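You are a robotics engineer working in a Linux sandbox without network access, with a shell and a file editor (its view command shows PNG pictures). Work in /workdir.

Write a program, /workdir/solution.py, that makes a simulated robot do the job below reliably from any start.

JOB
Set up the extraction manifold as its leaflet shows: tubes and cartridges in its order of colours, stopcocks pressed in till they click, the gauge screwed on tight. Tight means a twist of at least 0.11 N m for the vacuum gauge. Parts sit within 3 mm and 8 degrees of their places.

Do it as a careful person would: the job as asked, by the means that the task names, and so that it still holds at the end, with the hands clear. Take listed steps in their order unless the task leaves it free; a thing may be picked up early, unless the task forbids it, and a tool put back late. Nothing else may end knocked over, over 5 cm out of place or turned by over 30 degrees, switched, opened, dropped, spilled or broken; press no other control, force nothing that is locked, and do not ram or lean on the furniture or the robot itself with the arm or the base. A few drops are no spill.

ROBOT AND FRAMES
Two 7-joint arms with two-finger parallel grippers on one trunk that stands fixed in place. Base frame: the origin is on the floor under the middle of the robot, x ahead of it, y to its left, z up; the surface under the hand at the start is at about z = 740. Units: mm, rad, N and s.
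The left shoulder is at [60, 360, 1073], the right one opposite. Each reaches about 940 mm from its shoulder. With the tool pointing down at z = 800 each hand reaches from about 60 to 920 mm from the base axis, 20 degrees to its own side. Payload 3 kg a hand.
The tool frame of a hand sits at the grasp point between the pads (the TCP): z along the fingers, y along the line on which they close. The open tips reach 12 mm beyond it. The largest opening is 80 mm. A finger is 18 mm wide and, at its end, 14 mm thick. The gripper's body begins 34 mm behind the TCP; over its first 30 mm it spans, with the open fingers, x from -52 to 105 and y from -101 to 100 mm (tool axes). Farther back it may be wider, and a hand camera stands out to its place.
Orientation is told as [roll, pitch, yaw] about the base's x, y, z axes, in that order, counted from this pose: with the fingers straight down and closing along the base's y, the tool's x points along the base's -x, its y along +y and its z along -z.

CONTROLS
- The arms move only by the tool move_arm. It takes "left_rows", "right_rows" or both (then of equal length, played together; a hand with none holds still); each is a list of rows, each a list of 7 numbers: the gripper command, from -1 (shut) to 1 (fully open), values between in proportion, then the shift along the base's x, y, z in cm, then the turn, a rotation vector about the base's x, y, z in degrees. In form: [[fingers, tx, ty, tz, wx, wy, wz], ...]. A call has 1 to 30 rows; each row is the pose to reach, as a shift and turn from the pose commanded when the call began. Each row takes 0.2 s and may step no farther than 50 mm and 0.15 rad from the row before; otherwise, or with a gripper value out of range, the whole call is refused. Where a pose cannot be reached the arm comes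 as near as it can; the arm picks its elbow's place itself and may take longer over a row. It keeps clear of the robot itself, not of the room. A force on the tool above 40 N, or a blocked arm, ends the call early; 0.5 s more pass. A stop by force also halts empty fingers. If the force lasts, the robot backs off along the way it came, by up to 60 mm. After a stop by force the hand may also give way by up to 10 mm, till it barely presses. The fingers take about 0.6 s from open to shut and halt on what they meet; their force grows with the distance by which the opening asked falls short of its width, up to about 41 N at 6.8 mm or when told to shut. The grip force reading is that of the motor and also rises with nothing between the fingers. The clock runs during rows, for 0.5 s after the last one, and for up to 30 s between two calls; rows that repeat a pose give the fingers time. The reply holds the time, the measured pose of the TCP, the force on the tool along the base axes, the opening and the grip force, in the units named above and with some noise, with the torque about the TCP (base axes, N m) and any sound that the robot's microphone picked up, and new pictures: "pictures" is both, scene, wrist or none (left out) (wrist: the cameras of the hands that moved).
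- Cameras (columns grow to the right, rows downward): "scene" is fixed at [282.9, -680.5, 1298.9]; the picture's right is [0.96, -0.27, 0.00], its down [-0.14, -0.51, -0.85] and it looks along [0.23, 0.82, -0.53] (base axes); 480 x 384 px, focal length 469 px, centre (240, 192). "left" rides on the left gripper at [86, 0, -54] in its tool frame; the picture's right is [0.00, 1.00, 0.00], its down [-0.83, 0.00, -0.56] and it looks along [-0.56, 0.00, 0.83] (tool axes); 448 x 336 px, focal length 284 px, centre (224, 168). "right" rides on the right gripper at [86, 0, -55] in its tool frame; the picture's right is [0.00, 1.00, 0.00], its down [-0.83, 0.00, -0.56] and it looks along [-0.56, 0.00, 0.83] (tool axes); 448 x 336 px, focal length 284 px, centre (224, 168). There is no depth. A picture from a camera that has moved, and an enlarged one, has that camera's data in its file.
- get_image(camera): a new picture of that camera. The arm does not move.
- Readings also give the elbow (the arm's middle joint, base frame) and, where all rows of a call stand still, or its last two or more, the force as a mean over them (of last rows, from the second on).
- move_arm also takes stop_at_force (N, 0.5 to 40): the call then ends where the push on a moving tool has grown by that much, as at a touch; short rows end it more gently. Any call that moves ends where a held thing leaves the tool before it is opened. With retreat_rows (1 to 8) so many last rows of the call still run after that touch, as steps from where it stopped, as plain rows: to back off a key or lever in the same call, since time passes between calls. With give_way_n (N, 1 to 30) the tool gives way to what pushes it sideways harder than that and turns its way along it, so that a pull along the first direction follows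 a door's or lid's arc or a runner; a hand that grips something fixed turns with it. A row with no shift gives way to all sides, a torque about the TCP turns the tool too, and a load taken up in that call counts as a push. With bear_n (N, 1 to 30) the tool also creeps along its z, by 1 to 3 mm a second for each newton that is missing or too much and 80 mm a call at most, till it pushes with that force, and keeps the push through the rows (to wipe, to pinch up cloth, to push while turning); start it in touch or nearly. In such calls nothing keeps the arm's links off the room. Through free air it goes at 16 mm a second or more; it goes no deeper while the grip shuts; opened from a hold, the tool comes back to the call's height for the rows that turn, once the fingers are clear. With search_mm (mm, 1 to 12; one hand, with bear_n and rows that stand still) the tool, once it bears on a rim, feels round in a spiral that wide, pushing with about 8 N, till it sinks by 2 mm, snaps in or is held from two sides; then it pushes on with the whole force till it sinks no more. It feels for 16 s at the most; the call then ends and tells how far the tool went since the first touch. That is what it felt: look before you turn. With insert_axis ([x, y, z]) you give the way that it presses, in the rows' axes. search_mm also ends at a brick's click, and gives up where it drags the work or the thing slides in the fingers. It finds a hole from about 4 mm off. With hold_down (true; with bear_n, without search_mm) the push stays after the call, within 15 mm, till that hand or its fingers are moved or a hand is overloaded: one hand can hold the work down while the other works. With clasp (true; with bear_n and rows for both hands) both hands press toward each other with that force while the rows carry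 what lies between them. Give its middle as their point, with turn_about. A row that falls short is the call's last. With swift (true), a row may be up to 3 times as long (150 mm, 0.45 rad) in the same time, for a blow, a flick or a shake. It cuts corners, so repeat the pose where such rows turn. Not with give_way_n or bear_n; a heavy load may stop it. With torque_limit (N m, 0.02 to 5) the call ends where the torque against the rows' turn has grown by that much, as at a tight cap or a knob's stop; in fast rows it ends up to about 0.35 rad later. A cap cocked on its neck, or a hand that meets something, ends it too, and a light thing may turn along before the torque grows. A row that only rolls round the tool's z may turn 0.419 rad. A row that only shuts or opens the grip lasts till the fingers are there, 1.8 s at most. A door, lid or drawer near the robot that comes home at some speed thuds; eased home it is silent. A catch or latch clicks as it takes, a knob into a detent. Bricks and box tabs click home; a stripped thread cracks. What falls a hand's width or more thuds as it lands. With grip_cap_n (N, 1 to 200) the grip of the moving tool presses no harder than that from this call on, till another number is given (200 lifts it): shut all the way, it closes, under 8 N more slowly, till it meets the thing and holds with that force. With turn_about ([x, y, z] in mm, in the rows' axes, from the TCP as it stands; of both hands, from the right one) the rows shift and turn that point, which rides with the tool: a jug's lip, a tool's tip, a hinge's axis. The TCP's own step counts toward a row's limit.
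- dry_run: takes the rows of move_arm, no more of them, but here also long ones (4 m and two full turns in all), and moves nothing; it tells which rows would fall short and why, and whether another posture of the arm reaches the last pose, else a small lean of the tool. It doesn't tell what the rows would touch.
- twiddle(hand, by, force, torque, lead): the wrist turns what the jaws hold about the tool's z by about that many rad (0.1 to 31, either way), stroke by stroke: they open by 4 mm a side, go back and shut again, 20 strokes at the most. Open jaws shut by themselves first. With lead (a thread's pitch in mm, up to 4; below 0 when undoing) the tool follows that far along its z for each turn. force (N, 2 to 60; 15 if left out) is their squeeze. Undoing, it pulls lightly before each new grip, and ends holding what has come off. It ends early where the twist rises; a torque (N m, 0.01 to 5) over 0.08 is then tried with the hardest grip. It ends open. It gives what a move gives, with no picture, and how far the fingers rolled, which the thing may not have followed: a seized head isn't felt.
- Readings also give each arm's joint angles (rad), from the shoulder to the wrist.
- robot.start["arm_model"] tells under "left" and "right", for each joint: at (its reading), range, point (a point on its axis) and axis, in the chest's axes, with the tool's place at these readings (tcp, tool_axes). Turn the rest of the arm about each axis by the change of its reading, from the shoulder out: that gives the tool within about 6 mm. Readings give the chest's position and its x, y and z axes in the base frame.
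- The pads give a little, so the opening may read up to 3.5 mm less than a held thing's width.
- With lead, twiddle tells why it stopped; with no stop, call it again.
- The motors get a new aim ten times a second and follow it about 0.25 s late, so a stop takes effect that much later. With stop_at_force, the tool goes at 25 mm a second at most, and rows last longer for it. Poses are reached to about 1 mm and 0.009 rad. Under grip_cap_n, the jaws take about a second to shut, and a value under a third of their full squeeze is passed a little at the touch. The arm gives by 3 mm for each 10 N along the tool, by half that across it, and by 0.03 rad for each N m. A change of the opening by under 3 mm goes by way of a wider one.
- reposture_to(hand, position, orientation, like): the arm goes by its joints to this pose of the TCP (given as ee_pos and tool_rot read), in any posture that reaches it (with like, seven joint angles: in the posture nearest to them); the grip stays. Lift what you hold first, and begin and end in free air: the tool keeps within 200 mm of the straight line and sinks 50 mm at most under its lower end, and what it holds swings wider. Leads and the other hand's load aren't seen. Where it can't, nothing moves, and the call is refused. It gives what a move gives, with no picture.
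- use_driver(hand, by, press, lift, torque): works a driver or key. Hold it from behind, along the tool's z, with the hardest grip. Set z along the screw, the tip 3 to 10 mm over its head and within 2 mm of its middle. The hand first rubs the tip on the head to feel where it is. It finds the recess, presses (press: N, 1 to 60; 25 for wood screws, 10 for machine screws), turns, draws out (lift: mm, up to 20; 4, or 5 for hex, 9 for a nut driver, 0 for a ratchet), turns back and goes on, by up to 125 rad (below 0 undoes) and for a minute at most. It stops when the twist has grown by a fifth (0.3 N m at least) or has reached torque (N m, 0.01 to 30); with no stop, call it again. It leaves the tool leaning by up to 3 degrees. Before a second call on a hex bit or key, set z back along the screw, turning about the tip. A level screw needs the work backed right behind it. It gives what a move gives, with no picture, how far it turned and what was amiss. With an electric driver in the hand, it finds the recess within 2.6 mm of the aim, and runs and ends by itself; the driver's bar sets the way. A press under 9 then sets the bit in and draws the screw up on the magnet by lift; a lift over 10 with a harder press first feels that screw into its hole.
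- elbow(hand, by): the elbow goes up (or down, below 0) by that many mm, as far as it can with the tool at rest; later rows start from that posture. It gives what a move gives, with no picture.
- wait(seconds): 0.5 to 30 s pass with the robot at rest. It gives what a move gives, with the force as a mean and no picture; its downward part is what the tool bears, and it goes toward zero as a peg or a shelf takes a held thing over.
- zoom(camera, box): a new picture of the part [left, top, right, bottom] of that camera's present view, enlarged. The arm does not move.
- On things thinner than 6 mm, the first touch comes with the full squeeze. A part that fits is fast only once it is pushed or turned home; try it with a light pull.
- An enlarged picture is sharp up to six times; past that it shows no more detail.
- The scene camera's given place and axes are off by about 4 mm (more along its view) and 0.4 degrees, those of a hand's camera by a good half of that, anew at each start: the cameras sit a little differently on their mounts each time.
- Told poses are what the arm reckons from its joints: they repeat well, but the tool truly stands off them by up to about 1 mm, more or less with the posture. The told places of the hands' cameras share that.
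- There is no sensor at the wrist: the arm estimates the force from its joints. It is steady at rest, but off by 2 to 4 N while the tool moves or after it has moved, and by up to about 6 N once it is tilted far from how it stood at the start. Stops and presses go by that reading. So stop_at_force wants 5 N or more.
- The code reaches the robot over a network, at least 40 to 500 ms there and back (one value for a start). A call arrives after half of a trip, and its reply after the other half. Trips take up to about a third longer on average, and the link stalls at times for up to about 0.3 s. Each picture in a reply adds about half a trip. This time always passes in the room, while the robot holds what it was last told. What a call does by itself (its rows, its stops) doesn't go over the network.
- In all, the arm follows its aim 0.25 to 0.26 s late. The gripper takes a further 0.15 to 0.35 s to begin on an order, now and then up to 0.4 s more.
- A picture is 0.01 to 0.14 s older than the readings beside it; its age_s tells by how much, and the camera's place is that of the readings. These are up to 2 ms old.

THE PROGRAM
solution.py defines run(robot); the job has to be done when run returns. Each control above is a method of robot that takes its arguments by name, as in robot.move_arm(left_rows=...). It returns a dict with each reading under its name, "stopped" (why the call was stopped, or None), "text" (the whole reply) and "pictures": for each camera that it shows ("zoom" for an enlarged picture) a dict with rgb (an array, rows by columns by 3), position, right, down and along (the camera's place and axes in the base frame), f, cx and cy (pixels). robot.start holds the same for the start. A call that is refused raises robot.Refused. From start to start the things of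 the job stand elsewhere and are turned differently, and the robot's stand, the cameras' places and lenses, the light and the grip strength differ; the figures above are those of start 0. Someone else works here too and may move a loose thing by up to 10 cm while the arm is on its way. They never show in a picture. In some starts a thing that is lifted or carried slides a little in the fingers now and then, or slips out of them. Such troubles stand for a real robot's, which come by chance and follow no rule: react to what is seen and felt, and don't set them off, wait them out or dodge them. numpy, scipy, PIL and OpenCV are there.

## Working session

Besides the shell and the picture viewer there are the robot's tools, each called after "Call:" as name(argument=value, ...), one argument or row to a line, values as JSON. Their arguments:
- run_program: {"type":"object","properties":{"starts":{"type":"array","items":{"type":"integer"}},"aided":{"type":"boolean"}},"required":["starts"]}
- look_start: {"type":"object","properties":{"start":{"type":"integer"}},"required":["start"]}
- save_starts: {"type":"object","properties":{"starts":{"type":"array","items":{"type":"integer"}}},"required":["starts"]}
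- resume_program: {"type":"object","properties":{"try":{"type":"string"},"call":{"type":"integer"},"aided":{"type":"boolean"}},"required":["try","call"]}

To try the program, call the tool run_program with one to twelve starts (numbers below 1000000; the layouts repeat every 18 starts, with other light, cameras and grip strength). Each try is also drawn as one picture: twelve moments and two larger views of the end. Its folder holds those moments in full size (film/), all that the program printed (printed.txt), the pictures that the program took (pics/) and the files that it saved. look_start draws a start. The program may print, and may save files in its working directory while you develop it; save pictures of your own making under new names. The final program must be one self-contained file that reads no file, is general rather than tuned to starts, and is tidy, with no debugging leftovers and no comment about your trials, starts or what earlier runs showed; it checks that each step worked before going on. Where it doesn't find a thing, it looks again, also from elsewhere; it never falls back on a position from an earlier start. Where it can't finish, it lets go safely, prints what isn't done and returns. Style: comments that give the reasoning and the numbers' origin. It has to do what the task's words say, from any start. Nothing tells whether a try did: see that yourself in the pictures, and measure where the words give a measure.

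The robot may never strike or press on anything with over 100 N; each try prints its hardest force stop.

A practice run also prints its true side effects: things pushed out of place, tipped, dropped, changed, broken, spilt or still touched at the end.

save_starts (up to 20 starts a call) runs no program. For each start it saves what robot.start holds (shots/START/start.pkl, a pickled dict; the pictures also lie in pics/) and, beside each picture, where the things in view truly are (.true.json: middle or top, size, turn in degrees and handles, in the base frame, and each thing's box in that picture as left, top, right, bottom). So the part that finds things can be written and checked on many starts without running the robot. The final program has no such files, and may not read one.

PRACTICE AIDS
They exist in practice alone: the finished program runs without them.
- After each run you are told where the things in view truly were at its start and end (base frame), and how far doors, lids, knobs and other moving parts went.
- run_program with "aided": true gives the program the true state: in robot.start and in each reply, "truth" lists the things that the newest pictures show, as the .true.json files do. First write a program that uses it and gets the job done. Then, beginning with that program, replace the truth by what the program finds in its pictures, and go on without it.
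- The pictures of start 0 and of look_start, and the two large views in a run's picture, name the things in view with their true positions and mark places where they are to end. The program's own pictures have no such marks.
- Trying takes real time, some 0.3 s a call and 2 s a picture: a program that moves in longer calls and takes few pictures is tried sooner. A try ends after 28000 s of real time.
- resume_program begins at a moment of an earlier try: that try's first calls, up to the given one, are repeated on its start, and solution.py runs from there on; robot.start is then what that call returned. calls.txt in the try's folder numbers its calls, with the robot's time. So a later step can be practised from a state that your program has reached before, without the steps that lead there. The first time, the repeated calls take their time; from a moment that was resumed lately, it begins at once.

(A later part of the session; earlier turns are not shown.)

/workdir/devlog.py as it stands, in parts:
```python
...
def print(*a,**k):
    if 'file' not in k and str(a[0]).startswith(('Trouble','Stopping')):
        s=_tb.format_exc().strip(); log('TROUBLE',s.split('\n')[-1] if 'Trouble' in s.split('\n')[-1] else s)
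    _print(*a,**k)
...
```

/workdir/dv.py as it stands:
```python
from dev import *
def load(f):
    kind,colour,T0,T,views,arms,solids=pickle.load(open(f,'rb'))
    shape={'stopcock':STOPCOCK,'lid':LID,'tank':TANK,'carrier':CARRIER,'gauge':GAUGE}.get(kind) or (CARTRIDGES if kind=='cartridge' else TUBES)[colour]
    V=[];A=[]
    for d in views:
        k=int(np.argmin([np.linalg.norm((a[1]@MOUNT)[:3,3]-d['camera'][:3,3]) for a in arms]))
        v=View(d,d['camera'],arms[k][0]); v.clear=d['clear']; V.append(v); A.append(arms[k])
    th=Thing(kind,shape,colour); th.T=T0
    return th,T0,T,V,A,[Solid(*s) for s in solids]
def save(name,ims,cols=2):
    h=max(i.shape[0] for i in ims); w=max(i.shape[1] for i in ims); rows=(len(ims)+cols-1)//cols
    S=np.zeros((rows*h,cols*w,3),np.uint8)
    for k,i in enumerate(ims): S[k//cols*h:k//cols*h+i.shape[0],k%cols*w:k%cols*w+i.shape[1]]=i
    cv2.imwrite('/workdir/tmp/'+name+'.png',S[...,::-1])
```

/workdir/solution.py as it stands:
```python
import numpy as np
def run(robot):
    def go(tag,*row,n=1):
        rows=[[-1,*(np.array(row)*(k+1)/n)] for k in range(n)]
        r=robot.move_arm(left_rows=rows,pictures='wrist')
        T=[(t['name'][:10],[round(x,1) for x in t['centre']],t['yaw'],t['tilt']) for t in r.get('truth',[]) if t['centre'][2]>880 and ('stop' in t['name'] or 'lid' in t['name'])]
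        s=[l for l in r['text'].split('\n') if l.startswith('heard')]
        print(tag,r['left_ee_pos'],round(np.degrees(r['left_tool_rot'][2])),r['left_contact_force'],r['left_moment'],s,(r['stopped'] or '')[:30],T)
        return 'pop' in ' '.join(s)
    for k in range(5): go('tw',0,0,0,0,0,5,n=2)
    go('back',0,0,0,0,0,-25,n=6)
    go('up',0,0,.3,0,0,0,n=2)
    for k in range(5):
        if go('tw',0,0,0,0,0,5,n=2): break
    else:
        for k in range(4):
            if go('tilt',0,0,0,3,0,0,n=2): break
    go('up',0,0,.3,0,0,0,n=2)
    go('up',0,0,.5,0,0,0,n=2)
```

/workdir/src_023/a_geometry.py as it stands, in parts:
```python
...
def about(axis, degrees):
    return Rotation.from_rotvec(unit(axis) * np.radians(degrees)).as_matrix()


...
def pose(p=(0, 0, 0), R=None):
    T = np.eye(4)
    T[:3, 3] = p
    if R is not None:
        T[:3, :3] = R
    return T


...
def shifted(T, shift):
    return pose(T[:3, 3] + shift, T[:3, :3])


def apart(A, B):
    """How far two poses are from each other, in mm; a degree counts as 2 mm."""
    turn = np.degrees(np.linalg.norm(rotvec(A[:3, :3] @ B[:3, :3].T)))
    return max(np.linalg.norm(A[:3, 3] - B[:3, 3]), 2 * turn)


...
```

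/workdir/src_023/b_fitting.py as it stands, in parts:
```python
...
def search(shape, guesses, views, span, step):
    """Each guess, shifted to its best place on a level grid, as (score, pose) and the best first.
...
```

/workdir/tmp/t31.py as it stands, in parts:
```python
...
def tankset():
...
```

```bash
cd /workdir; ls runs | tail -30; cat tmp/t31.py | head -50; grep -h "measure stopcock" runs/02[0-3]*/log.txt | awk '{print $0}' | cut -c1-150 | shuf -n 25 --random-source=solution.py
```

```text
012_start2
013_start2
014_start2
015_start2
016_start2
017_start2
018_start2
019_start2
020_start0
020_start12
020_start15
020_start2
021_start13
021_start19
021_start21
021_start22
021_start24
021_start25
021_start34
021_start5
022_start5
023_start20
023_start23
023_start26
023_start31
023_start39
023_start40
023_start42
023_start52
024_start23
from a2 import *
def tankset():
    out=[]
    for lg in sorted(glob.glob('/workdir/runs/02[0-3]_start*/log.txt')):
        sunk=False
        for l in open(lg):
            if 'STEP stand_tube' in l or '022' in lg: sunk=True
            m=re.match(r'\[(\d+) \d+s\]\s+measure tank \[(.*?)\].*tilt (\d+) ERR \[(.*?)\] ttilt (\d+) dyaw (\S+)',l)
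            if m:
                f=lg.replace('log.txt',f'v{int(m[1]):04d}_measure.pkl'); err=np.array(m[4].split(),float)
                if np.abs(err).max()>30 or m[5]!='0' or m[3]!='0': continue
                th,T0,T,V,A,S=load(f)
                if th.kind!='tank': continue
                c=carry(T,(0,-29,66))-err; R=about(Z,heading(T[:3,1])-90-float(m[6])); Tt=pose(c-R@(0,-29,66),R); Tt[2,3]=746
                out.append((f[14:-12],Tt,V,S,sunk,T0))
    return out
def mk(glass,inner,rim=None):
    shape=Shape()
    shape.boxes.append((box((-44, 44), (-98, 98), (2.5, TANK_TOP)), glass, 1.5, 3))
    if inner: shape.polygon(rectangle((-37.5,37.5),(-91.5,91.5),TANK_TOP),tuple(-x for x in inner),step=4)
    for x, y in itertools.product((-30, 30), (-80, 80)): shape.circle(np.array([x, y, 2.5]), 8, DARK, 16)
    shape.block(box((-11, 11), (-156, -130), (48, 71.5)), COLOURS['yellow'], 1.5)
    return shape
if __name__=='__main__':
    D=tankset(); print(len(D)); pickle.dump([(d[0],d[1],d[4]) for d in D],open('tankset.pkl','wb'))
    rnd=np.random.default_rng(0); D=D[::2]
    for name,sh in (('old',TANK),('x2',mk((.6,-2,0),None)),('x3',mk((.5,-3,0),None)),('x3b',mk((1,-3,-.5),None)),('x2in',mk((.6,-2,0),(1,-1,0)))):
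        good=[];bad=[];E=[]
        for f,Tt,V,S,sunk,T0 in D:
            g=shifted(Tt,(rnd.uniform(-3,3),rnd.uniform(-3,3),0)); T,q=fit(sh,g,V,4,LEVEL,screens=S); good.append(q); E.append((T-Tt)[:2,3])
            T,q=fit(sh,shifted(Tt,(22*rnd.choice([-1,1]),25*rnd.choice([-1,1]),0)),V,4,LEVEL,screens=S); bad.append(q)
        E=np.abs(E); print(name,'good',np.percentile(good,[0,10,50]).round(2),'bad',np.percentile(bad,[50,90,100]).round(2),'err',np.percentile(E,[50,90,100],axis=0).round(1).T.tolist())
[265 539s]   measure stopcock [0.58] moved [ 1.1 -1.  -0. ] [-0. -0. -0.] at [501.  89. 901.] tilt 0 ERR [0.6 0.5 0.6] ttilt 0
[174 339s]   measure stopcock [0.56] moved [ 0.  -2.1 -0.1] [ 0. -0. -2.] at [545. 135. 899.] tilt 0 ERR [-0.6 -0.5  0.2] ttilt 0
[252 493s]   measure stopcock [0.14] moved [0. 0. 0.] [0. 0. 0.] at [539. 184. 900.] tilt 0 ERR [ 0.1 -2.3  3.3] ttilt 90
[247 514s]   measure stopcock [0.41] moved [ 0.8  0.3 -0.2] [ 3.  1. -0.] at [ 386. -328.  746.] tilt 90 ERR [-0.1 -0.  -0.2] ttilt 90
[133 262s]   measure stopcock [0.59] moved [ 0.6  1.5 -0. ] [-1.  1.  1.] at [627.  73. 752.] tilt 90 ERR [ 0.2  0.2 -0.2] ttilt 90
[391 847s]   measure stopcock [0.55] moved [-0.1  0.4  0. ] [-0. -0. -0.] at [546. 178. 900.] tilt 0 ERR [ 0.1  0.  -0.4] ttilt 0
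[258 516s]   measure stopcock [0.58] moved [-0.   1.6 -0. ] [ 0. -0.  2.] at [551. 141. 899.] tilt 0 ERR [ 0.   1.7 -0. ] ttilt 0
[207 511s]   measure stopcock [0.5] moved [-0.5 -1.1 -0.1] [-0. -0. -1.] at [655.  90. 900.] tilt 0 ERR [ 0.2 -0.6  0.3] ttilt 0
[172 356s]   measure stopcock [0.64] moved [-0.2 -1.2 -0.1] [ 0. -0. -1.] at [496.  86. 899.] tilt 0 ERR [ 0.  -0.8  0. ] ttilt 0
[235 455s]   measure stopcock [0.15] moved [0. 0. 0.] [0. 0. 0.] at [540. 186. 900.] tilt 0 ERR [ 0.9 -0.3  3.3] ttilt 90
[478 1295s]   measure stopcock [0.5] moved [ 1.9  0.1 -0. ] [ 0.  0. -2.] at [597. 187. 899.] tilt 0 ERR [ 1.6 -0.3 -0.1] ttilt 0
[220 422s]   measure stopcock [0.3] moved [-3.8  4.2  0. ] [ 0.  0. 14.] at [539. 186. 900.] tilt 0 ERR [0.5 0.  3.3] ttilt 90
[479 1295s]   measure stopcock [0.5] moved [-0.3 -0.5 -0. ] [-0. -0.  1.] at [595. 129. 900.] tilt 0 ERR [-0.3 -0.5  0.6] ttilt 0
[234 508s]   measure stopcock [0.53] moved [ 0.7  1.5 -0.1] [-0. -0.  1.] at [496. 279. 899.] tilt 0 ERR [-0.4  1.2 -0. ] ttilt 0
[228 470s]   measure stopcock [0.57] moved [-0.8  0.3  0.2] [-2. -3.  0.] at [412.  -8. 752.] tilt 91 ERR [-0.3 -0.2  0.2] ttilt 90
[340 932s]   measure stopcock [0.57] moved [-0.1 -0.  -0. ] [ 0. -0. -1.] at [667.  -9. 901.] tilt 0 ERR [-0.1  0.   0.7] ttilt 0
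[244 498s]   measure stopcock [0.56] moved [-0.3 -0.2 -0. ] [-0. -0.  0.] at [551. 179. 900.] tilt 0 ERR [ 0.6  0.1 -0.1] ttilt 0
[279 682s]   measure stopcock [0.45] moved [-0.2 -0.3 -0.2] [ 0. -0.  1.] at [652. 222. 900.] tilt 0 ERR [ 0.2 -0.1  0.2] ttilt 0
[297 596s]   measure stopcock [0.56] moved [-1.1 -0.7  0.7] [-1. -2.  0.] at [ 364. -203.  752.] tilt 90 ERR [0.4 0.6 0.5] ttilt 90
[274 610s]   measure stopcock [0.55] moved [ 0.2 -1.  -0. ] [-0. -0. -2.] at [505. 141. 900.] tilt 0 ERR [ 0.2  0.1 -0.1] ttilt 0
[231 478s]   measure stopcock [0.44] moved [-0.  -0.9 -0.4] [-0. -0.  1.] at [ 324. -182.  745.] tilt 90 ERR [ 0.7  0.3 -0.6] ttilt 90
[206 428s]   measure stopcock [0.58] moved [ 0.3 -0.6 -0.1] [-0. -0. -4.] at [506.  -9. 900.] tilt 0 ERR [ 0.2 -0.   0.2] ttilt 0
[245 477s]   measure stopcock [0.48] moved [0.1 1.  0. ] [0. 0. 5.] at [539. 184. 900.] tilt 0 ERR [ 0.1 -2.3  3.3] ttilt 90
[275 598s]   measure stopcock [0.57] moved [ 0.  -0.  -0.1] [0. 0. 3.] at [501. 132. 900.] tilt 0 ERR [-0.1  0.3  0. ] ttilt 0
[329 654s]   measure stopcock [0.53] moved [-0.5 -1.1 -0.1] [-0.  0. -0.] at [320.  15. 745.] tilt 89 ERR [ 0.5 -0.3 -0.6] ttilt 90
```

```bash
cd /workdir/tmp && cat a2.py | head -30; cat > t36.py <<'EOF'
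from t31 import *
D=tankset(); print(len(D)); rnd=np.random.default_rng(0)
res=[]
for f,Tt,V,S,sunk,T0 in D:
    g=shifted(Tt,(rnd.uniform(-25,25),rnd.uniform(-25,25),0))@pose(R=about(Z,rnd.uniform(-8,8)))
    t0=time.time()
    sc,T=search(TANK,[g@pose(R=about(Z,a)) for a in range(-12,13,3)],V,100,4)[0]
    T,q=fit(TANK,T,V,5,LEVEL,screens=S)
    s=f'{f} sunk {sunk} nV {len(V)} tank sc {sc:.2f} q {q:.2f} err {apart(T,Tt):.1f} t {time.time()-t0:.1f}'
    if sunk:
        sc,T=search(CARRIER,[g@pose(11*Z,about(Z,a)) for a in range(-12,13,3)],V,100,4)[0]
        T,q=fit(CARRIER,T,V,5,LEVEL)
        s+=f' | carrier sc {sc:.2f} q {q:.2f} err {apart(T,Tt@pose(11*Z)):.1f}'
    print(s)
EOF
python t36.py
```

```text
import sys,re; sys.path.insert(0,'/workdir')
from dv import *
def entries(pat,runs='020'):
    for lg in sorted(glob.glob(f'/workdir/runs/{runs}_start*/log.txt')):
        for l in open(lg):
            m=re.match(r'\[(\d+) \d+s\]\s+(measure|grip|locate) (.*?) \[.*tilt (\d+) ERR \[(.*?)\] ttilt (\d+)',l)
            if m and re.search(pat,m[2]+' '+m[3]):
                yield lg.replace('log.txt',f'v{int(m[1]):04d}_{m[2]}.pkl'),np.array(m[5].split(),float),int(m[4]),int(m[6])
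if __name__=='__main__':
    ims=[]
    zs=np.arange(-14,72,.1); ys=np.arange(-13,13,.1)
    for f,err,tilt,tt in entries('(grip|measure) .*cartridge'):
        if abs(tilt-tt)>0 or np.abs(err).max()>5: continue
        th,T0,T,V,A,S=load(f); v=V[0]; T=shifted(T,-err); e=carry(inverse(T),v.eye)
        if 'measure' in f and tilt<20: continue
        u=unit(e*(1,1,0)); w=np.cross(Z,u)
        r=np.where(zs<0,2.2,7.8)[:,None]; front=np.sqrt(np.maximum(r**2-ys**2,0))
        P=zs[:,None,None]*Z+ys[None,:,None]*w+front[...,None]*u
        ims.append(sample(v.rgb,v.pixels(carry(T,P))))
    print(len(ims)); ims=ims[::2][:12]
    out=np.concatenate([i[:,60:200] for i in ims],1)
    for z in range(-10,71,5): cv2.line(out,(0,int((z+14)*10)),(15,int((z+14)*10)),(255,0,255)); cv2.putText(out,str(z),(16,int((z+14)*10)+4),0,.4,(255,0,255))
    save('a1',[out],1)
140
020_start0/v0004 sunk False nV 2 tank sc 0.54 q 0.55 err 1.5 t 0.3
020_start0/v0040 sunk False nV 1 tank sc 0.65 q 0.62 err 1.0 t 0.2
020_start12/v0004 sunk False nV 2 tank sc 0.45 q 0.46 err 1.4 t 0.3
020_start12/v0027 sunk False nV 1 tank sc 0.59 q 0.55 err 1.0 t 0.2
020_start12/v0118 sunk True nV 1 tank sc 0.43 q 0.30 err 32.9 t 0.2 | carrier sc 0.47 q 0.29 err 3.3
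020_start12/v0130 sunk True nV 1 tank sc 0.42 q 0.47 err 1.0 t 0.2 | carrier sc 0.35 q 0.44 err 1.4
020_start12/v0163 sunk True nV 1 tank sc 0.35 q 0.24 err 22.2 t 0.2 | carrier sc 0.40 q 0.27 err 1.5
020_start12/v0165 sunk True nV 1 tank sc 0.45 q 0.43 err 1.4 t 0.2 | carrier sc 0.33 q 0.45 err 1.6
020_start12/v0177 sunk True nV 1 tank sc 0.51 q 0.48 err 0.9 t 0.2 | carrier sc 0.32 q 0.32 err 86.7
020_start15/v0004 sunk False nV 2 tank sc 0.64 q 0.58 err 1.0 t 0.3
020_start15/v0025 sunk False nV 1 tank sc 0.63 q 0.59 err 0.7 t 0.2
020_start2/v0004 sunk False nV 2 tank sc 0.54 q 0.46 err 1.2 t 0.3
020_start2/v0029 sunk False nV 1 tank sc 0.58 q 0.56 err 1.1 t 0.2
020_start2/v0117 sunk True nV 1 tank sc 0.35 q 0.41 err 27.0 t 0.2 | carrier sc 0.37 q 0.18 err 100.8
020_start2/v0131 sunk True nV 1 tank sc 0.45 q 0.35 err 1.3 t 0.2 | carrier sc 0.35 q 0.53 err 1.5
020_start2/v0189 sunk True nV 1 tank sc 0.33 q 0.09 err 78.5 t 0.2 | carrier sc 0.39 q 0.20 err 76.9
020_start2/v0192 sunk True nV 1 tank sc 0.42 q 0.37 err 1.3 t 0.2 | carrier sc 0.31 q 0.19 err 8.1
020_start2/v0206 sunk True nV 1 tank sc 0.50 q 0.55 err 0.7 t 0.2 | carrier sc 0.38 q 0.15 err 103.2
021_start13/v0004 sunk False nV 2 tank sc 0.46 q 0.39 err 2.0 t 0.3
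021_start13/v0028 sunk False nV 1 tank sc 0.63 q 0.49 err 1.2 t 0.2
021_start19/v0004 sunk False nV 2 tank sc 0.55 q 0.51 err 1.0 t 0.3
021_start19/v0032 sunk False nV 1 tank sc 0.67 q 0.61 err 0.6 t 0.2
021_start21/v0004 sunk False nV 2 tank sc 0.51 q 0.48 err 1.5 t 0.3
021_start21/v0022 sunk False nV 1 tank sc 0.62 q 0.58 err 0.8 t 0.2
021_start22/v0004 sunk False nV 2 tank sc 0.54 q 0.56 err 1.7 t 0.3
021_start22/v0026 sunk False nV 1 tank sc 0.61 q 0.60 err 0.7 t 0.2
021_start24/v0004 sunk False nV 2 tank sc 0.45 q 0.38 err 1.4 t 0.4
021_start24/v0028 sunk False nV 1 tank sc 0.54 q 0.48 err 1.5 t 0.2
021_start24/v0116 sunk True nV 1 tank sc 0.34 q 0.35 err 1.0 t 0.2 | carrier sc 0.30 q 0.15 err 104.7
021_start24/v0118 sunk True nV 1 tank sc 0.47 q 0.47 err 1.2 t 0.2 | carrier sc 0.31 q 0.50 err 2.2
021_start24/v0130 sunk True nV 1 tank sc 0.43 q 0.48 err 0.9 t 0.2 | carrier sc 0.32 q 0.25 err 8.3
021_start24/v0151 sunk True nV 1 tank sc 0.28 q 0.31 err 0.9 t 0.2 | carrier sc 0.27 q 0.14 err 110.5
021_start24/v0153 sunk True nV 1 tank sc 0.47 q 0.43 err 0.8 t 0.2 | carrier sc 0.29 q 0.49 err 1.9
021_start24/v0165 sunk True nV 1 tank sc 0.47 q 0.48 err 0.9 t 0.2 | carrier sc 0.31 q 0.51 err 1.6
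021_start25/v0004 sunk False nV 2 tank sc 0.50 q 0.49 err 2.4 t 0.3
021_start25/v0029 sunk False nV 1 tank sc 0.57 q 0.57 err 1.1 t 0.2
021_start34/v0004 sunk False nV 2 tank sc 0.42 q 0.43 err 6.1 t 0.3
021_start34/v0032 sunk False nV 1 tank sc 0.59 q 0.58 err 1.4 t 0.2
021_start34/v0122 sunk True nV 1 tank sc 0.43 q 0.19 err 36.1 t 0.2 | carrier sc 0.34 q 0.18 err 26.6
021_start34/v0124 sunk True nV 1 tank sc 0.50 q 0.40 err 2.5 t 0.2 | carrier sc 0.33 q 0.19 err 36.0
021_start34/v0136 sunk True nV 1 tank sc 0.45 q 0.34 err 3.4 t 0.2 | carrier sc 0.34 q 0.18 err 7.4
021_start34/v0145 sunk True nV 1 tank sc 0.45 q 0.20 err 37.2 t 0.2 | carrier sc 0.40 q 0.26 err 4.4
021_start34/v0147 sunk True nV 1 tank sc 0.50 q 0.34 err 3.2 t 0.2 | carrier sc 0.36 q 0.54 err 1.5
021_start34/v0159 sunk True nV 1 tank sc 0.49 q 0.33 err 3.9 t 0.2 | carrier sc 0.35 q 0.53 err 1.3
021_start34/v0178 sunk True nV 1 tank sc 0.39 q 0.18 err 40.1 t 0.2 | carrier sc 0.33 q 0.21 err 4.6
021_start34/v0180 sunk True nV 1 tank sc 0.48 q 0.34 err 2.9 t 0.2 | carrier sc 0.35 q 0.55 err 1.4
021_start34/v0192 sunk True nV 1 tank sc 0.49 q 0.41 err 2.2 t 0.2 | carrier sc 0.34 q 0.18 err 34.8
021_start5/v0004 sunk False nV 2 tank sc 0.52 q 0.44 err 3.2 t 0.3
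021_start5/v0026 sunk False nV 1 tank sc 0.59 q 0.56 err 1.5 t 0.2
021_start5/v0117 sunk True nV 1 tank sc 0.40 q 0.24 err 40.6 t 0.2 | carrier sc 0.31 q 0.13 err 93.2
022_start5/v0156 sunk True nV 1 tank sc 0.30 q 0.08 err 10.0 t 0.2 | carrier sc 0.49 q 0.47 err 2.0
022_start5/v0158 sunk True nV 1 tank sc 0.48 q 0.45 err 1.8 t 0.2 | carrier sc 0.32 q 0.31 err 1.6
022_start5/v0160 sunk True nV 1 tank sc 0.50 q 0.58 err 0.8 t 0.2 | carrier sc 0.30 q 0.51 err 2.6
022_start5/v0172 sunk True nV 1 tank sc 0.43 q 0.49 err 1.2 t 0.2 | carrier sc 0.40 q 0.44 err 2.0
022_start5/v0174 sunk True nV 1 tank sc 0.41 q 0.42 err 3.0 t 0.2 | carrier sc 0.44 q 0.36 err 2.1
022_start5/v0176 sunk True nV 1 tank sc 0.54 q 0.57 err 1.3 t 0.2 | carrier sc 0.33 q 0.48 err 2.6
022_start5/v0189 sunk True nV 1 tank sc 0.50 q 0.52 err 0.8 t 0.2 | carrier sc 0.39 q 0.52 err 2.4
022_start5/v0209 sunk True nV 1 tank sc 0.43 q 0.50 err 0.9 t 0.2 | carrier sc 0.36 q 0.52 err 0.9
022_start5/v0221 sunk True nV 1 tank sc 0.49 q 0.53 err 0.9 t 0.2 | carrier sc 0.37 q 0.51 err 1.0
022_start5/v0223 sunk True nV 1 tank sc 0.40 q 0.40 err 2.1 t 0.2 | carrier sc 0.37 q 0.34 err 0.7
022_start5/v0225 sunk True nV 1 tank sc 0.50 q 0.55 err 1.0 t 0.2 | carrier sc 0.30 q 0.51 err 0.9
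022_start5/v0237 sunk True nV 1 tank sc 0.41 q 0.46 err 1.2 t 0.2 | carrier sc 0.47 q 0.49 err 0.8
022_start5/v0239 sunk True nV 1 tank sc 0.42 q 0.43 err 2.6 t 0.2 | carrier sc 0.42 q 0.36 err 0.5
022_start5/v0241 sunk True nV 1 tank sc 0.55 q 0.60 err 0.9 t 0.2 | carrier sc 0.36 q 0.46 err 0.8
023_start20/v0004 sunk False nV 2 tank sc 0.53 q 0.54 err 1.3 t 0.3
023_start20/v0037 sunk False nV 1 tank sc 0.54 q 0.54 err 1.3 t 0.2
023_start20/v0158 sunk True nV 1 tank sc 0.36 q 0.40 err 1.1 t 0.2 | carrier sc 0.28 q 0.22 err 28.4
023_start20/v0169 sunk True nV 1 tank sc 0.43 q 0.47 err 1.0 t 0.2 | carrier sc 0.31 q 0.49 err 2.0
023_start20/v0218 sunk True nV 1 tank sc 0.41 q 0.23 err 82.3 t 0.2 | carrier sc 0.29 q 0.17 err 5.7
023_start20/v0229 sunk True nV 1 tank sc 0.47 q 0.52 err 0.9 t 0.2 | carrier sc 0.35 q 0.51 err 1.3
023_start23/v0004 sunk False nV 2 tank sc 0.56 q 0.58 err 0.6 t 0.3
023_start23/v0024 sunk False nV 1 tank sc 0.60 q 0.64 err 0.5 t 0.2
023_start23/v0143 sunk True nV 1 tank sc 0.32 q 0.44 err 16.7 t 0.2 | carrier sc 0.35 q 0.42 err 4.1
023_start23/v0154 sunk True nV 1 tank sc 0.46 q 0.49 err 0.9 t 0.2 | carrier sc 0.33 q 0.47 err 1.6
023_start23/v0189 sunk True nV 1 tank sc 0.29 q 0.53 err 0.9 t 0.2 | carrier sc 0.28 q 0.21 err 3.5
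023_start23/v0200 sunk True nV 1 tank sc 0.48 q 0.59 err 0.7 t 0.2 | carrier sc 0.34 q 0.45 err 2.9
023_start26/v0004 sunk False nV 2 tank sc 0.41 q 0.39 err 1.4 t 0.3
023_start26/v0032 sunk False nV 1 tank sc 0.63 q 0.67 err 0.8 t 0.2
023_start26/v0149 sunk True nV 1 tank sc 0.36 q 0.25 err 56.9 t 0.1 | carrier sc 0.31 q 0.24 err 29.8
023_start26/v0160 sunk True nV 1 tank sc 0.52 q 0.53 err 0.8 t 0.2 | carrier sc 0.34 q 0.50 err 1.9
023_start26/v0209 sunk True nV 1 tank sc 0.36 q 0.50 err 1.8 t 0.2 | carrier sc 0.29 q 0.23 err 25.9
023_start26/v0220 sunk True nV 1 tank sc 0.44 q 0.50 err 1.1 t 0.2 | carrier sc 0.36 q 0.47 err 2.2
023_start26/v0222 sunk True nV 1 tank sc 0.42 q 0.43 err 2.1 t 0.2 | carrier sc 0.28 q 0.27 err 2.1
023_start26/v0225 sunk True nV 1 tank sc 0.55 q 0.54 err 1.1 t 0.2 | carrier sc 0.32 q 0.48 err 2.2
023_start26/v0227 sunk True nV 1 tank sc 0.46 q 0.46 err 12.8 t 0.2 | carrier sc 0.34 q 0.44 err 1.9
023_start26/v0238 sunk True nV 1 tank sc 0.50 q 0.56 err 1.1 t 0.1 | carrier sc 0.33 q 0.45 err 2.3
023_start26/v0240 sunk True nV 1 tank sc 0.43 q 0.37 err 1.2 t 0.2 | carrier sc 0.26 q 0.19 err 98.3
023_start26/v0243 sunk True nV 1 tank sc 0.47 q 0.59 err 0.6 t 0.2 | carrier sc 0.32 q 0.48 err 2.3
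023_start26/v0245 sunk True nV 1 tank sc 0.37 q 0.55 err 1.1 t 0.1 | carrier sc 0.31 q 0.22 err 90.0
023_start26/v0256 sunk True nV 1 tank sc 0.48 q 0.50 err 1.1 t 0.1 | carrier sc 0.35 q 0.46 err 2.4
023_start26/v0258 sunk True nV 1 tank sc 0.42 q 0.41 err 1.6 t 0.1 | carrier sc 0.24 q 0.27 err 1.3
023_start26/v0261 sunk True nV 1 tank sc 0.51 q 0.55 err 0.6 t 0.1 | carrier sc 0.34 q 0.47 err 1.8
023_start26/v0263 sunk True nV 1 tank sc 0.46 q 0.44 err 17.4 t 0.2 | carrier sc 0.33 q 0.40 err 1.5
023_start26/v0274 sunk True nV 1 tank sc 0.46 q 0.56 err 1.0 t 0.1 | carrier sc 0.31 q 0.47 err 1.7
023_start26/v0291 sunk True nV 1 tank sc 0.47 q 0.54 err 1.1 t 0.1 | carrier sc 0.32 q 0.43 err 1.5
023_start26/v0302 sunk True nV 1 tank sc 0.49 q 0.59 err 0.9 t 0.1 | carrier sc 0.33 q 0.44 err 2.8
023_start31/v0004 sunk False nV 2 tank sc 0.44 q 0.49 err 1.6 t 0.3
023_start31/v0039 sunk False nV 1 tank sc 0.55 q 0.59 err 1.2 t 0.2
023_start31/v0154 sunk True nV 1 tank sc 0.39 q 0.24 err 29.1 t 0.1 | carrier sc 0.27 q 0.30 err 1.8
023_start31/v0156 sunk True nV 1 tank sc 0.44 q 0.43 err 1.1 t 0.2 | carrier sc 0.36 q 0.53 err 1.8
023_start31/v0167 sunk True nV 1 tank sc 0.44 q 0.43 err 1.2 t 0.1 | carrier sc 0.40 q 0.51 err 0.9
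023_start31/v0189 sunk True nV 1 tank sc 0.41 q 0.45 err 13.8 t 0.1 | carrier sc 0.42 q 0.40 err 1.5
023_start31/v0200 sunk True nV 1 tank sc 0.45 q 0.45 err 1.0 t 0.2 | carrier sc 0.36 q 0.49 err 1.9
023_start31/v0202 sunk True nV 1 tank sc 0.47 q 0.44 err 2.2 t 0.1 | carrier sc 0.35 q 0.20 err 104.4
023_start31/v0239 sunk True nV 1 tank sc 0.46 q 0.39 err 2.0 t 0.1 | carrier sc 0.38 q 0.54 err 3.5
023_start31/v0242 sunk True nV 1 tank sc 0.37 q 0.19 err 28.1 t 0.1 | carrier sc 0.30 q 0.34 err 1.3
023_start31/v0244 sunk True nV 1 tank sc 0.46 q 0.43 err 1.0 t 0.1 | carrier sc 0.37 q 0.48 err 1.8
023_start31/v0246 sunk True nV 1 tank sc 0.39 q 0.41 err 2.2 t 0.2 | carrier sc 0.29 q 0.31 err 1.5
023_start31/v0283 sunk True nV 1 tank sc 0.50 q 0.41 err 2.0 t 0.1 | carrier sc 0.37 q 0.55 err 3.5
023_start31/v0286 sunk True nV 1 tank sc 0.42 q 0.19 err 58.8 t 0.2 | carrier sc 0.26 q 0.32 err 2.4
023_start31/v0288 sunk True nV 1 tank sc 0.45 q 0.44 err 1.1 t 0.1 | carrier sc 0.36 q 0.49 err 1.5
023_start31/v0290 sunk True nV 1 tank sc 0.42 q 0.43 err 2.2 t 0.1 | carrier sc 0.25 q 0.30 err 1.7
023_start39/v0004 sunk False nV 2 tank sc 0.45 q 0.45 err 1.1 t 0.3
023_start39/v0025 sunk False nV 1 tank sc 0.62 q 0.52 err 1.0 t 0.1
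023_start40/v0004 sunk False nV 2 tank sc 0.49 q 0.41 err 1.6 t 0.3
023_start40/v0026 sunk False nV 1 tank sc 0.56 q 0.47 err 1.2 t 0.1
023_start42/v0004 sunk False nV 2 tank sc 0.48 q 0.39 err 1.7 t 0.3
023_start42/v0026 sunk False nV 1 tank sc 0.58 q 0.47 err 1.3 t 0.1
023_start42/v0128 sunk True nV 1 tank sc 0.33 q 0.29 err 9.2 t 0.1 | carrier sc 0.26 q 0.13 err 27.2
023_start42/v0130 sunk True nV 1 tank sc 0.43 q 0.31 err 1.0 t 0.1 | carrier sc 0.36 q 0.44 err 1.0
023_start42/v0132 sunk True nV 1 tank sc 0.41 q 0.33 err 1.4 t 0.1 | carrier sc 0.31 q 0.15 err 82.2
023_start42/v0135 sunk True nV 1 tank sc 0.48 q 0.45 err 1.0 t 0.1 | carrier sc 0.36 q 0.50 err 1.1
023_start42/v0138 sunk True nV 1 tank sc 0.36 q 0.27 err 11.5 t 0.2 | carrier sc 0.29 q 0.11 err 99.1
023_start42/v0140 sunk True nV 1 tank sc 0.40 q 0.31 err 0.4 t 0.1 | carrier sc 0.36 q 0.45 err 1.6
023_start42/v0142 sunk True nV 1 tank sc 0.42 q 0.31 err 1.4 t 0.2 | carrier sc 0.27 q 0.12 err 59.8
023_start42/v0145 sunk True nV 1 tank sc 0.51 q 0.45 err 0.8 t 0.1 | carrier sc 0.37 q 0.49 err 0.7
023_start42/v0173 sunk True nV 1 tank sc 0.44 q 0.51 err 2.7 t 0.2 | carrier sc 0.43 q 0.46 err 0.7
023_start42/v0177 sunk True nV 1 tank sc 0.35 q 0.26 err 13.5 t 0.2 | carrier sc 0.33 q 0.27 err 1.9
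023_start42/v0179 sunk True nV 1 tank sc 0.37 q 0.31 err 0.7 t 0.2 | carrier sc 0.30 q 0.38 err 1.4
023_start42/v0181 sunk True nV 1 tank sc 0.41 q 0.32 err 1.3 t 0.2 | carrier sc 0.28 q 0.10 err 78.7
023_start42/v0184 sunk True nV 1 tank sc 0.50 q 0.46 err 0.7 t 0.2 | carrier sc 0.36 q 0.48 err 0.5
023_start42/v0187 sunk True nV 1 tank sc 0.38 q 0.23 err 31.4 t 0.1 | carrier sc 0.26 q 0.11 err 27.8
023_start42/v0189 sunk True nV 1 tank sc 0.41 q 0.30 err 0.5 t 0.1 | carrier sc 0.30 q 0.42 err 1.5
023_start42/v0191 sunk True nV 1 tank sc 0.42 q 0.31 err 1.2 t 0.1 | carrier sc 0.29 q 0.11 err 59.2
023_start52/v0004 sunk False nV 2 tank sc 0.58 q 0.60 err 0.9 t 0.3
023_start52/v0028 sunk False nV 1 tank sc 0.66 q 0.65 err 0.9 t 0.2
023_start52/v0135 sunk True nV 1 tank sc 0.38 q 0.53 err 1.8 t 0.1 | carrier sc 0.43 q 0.41 err 1.2
023_start52/v0146 sunk True nV 1 tank sc 0.47 q 0.61 err 1.1 t 0.1 | carrier sc 0.30 q 0.49 err 2.8
023_start52/v0165 sunk True nV 1 tank sc 0.41 q 0.33 err 20.7 t 0.1 | carrier sc 0.47 q 0.34 err 3.4
023_start52/v0176 sunk True nV 1 tank sc 0.46 q 0.60 err 0.7 t 0.1 | carrier sc 0.30 q 0.49 err 2.9
```

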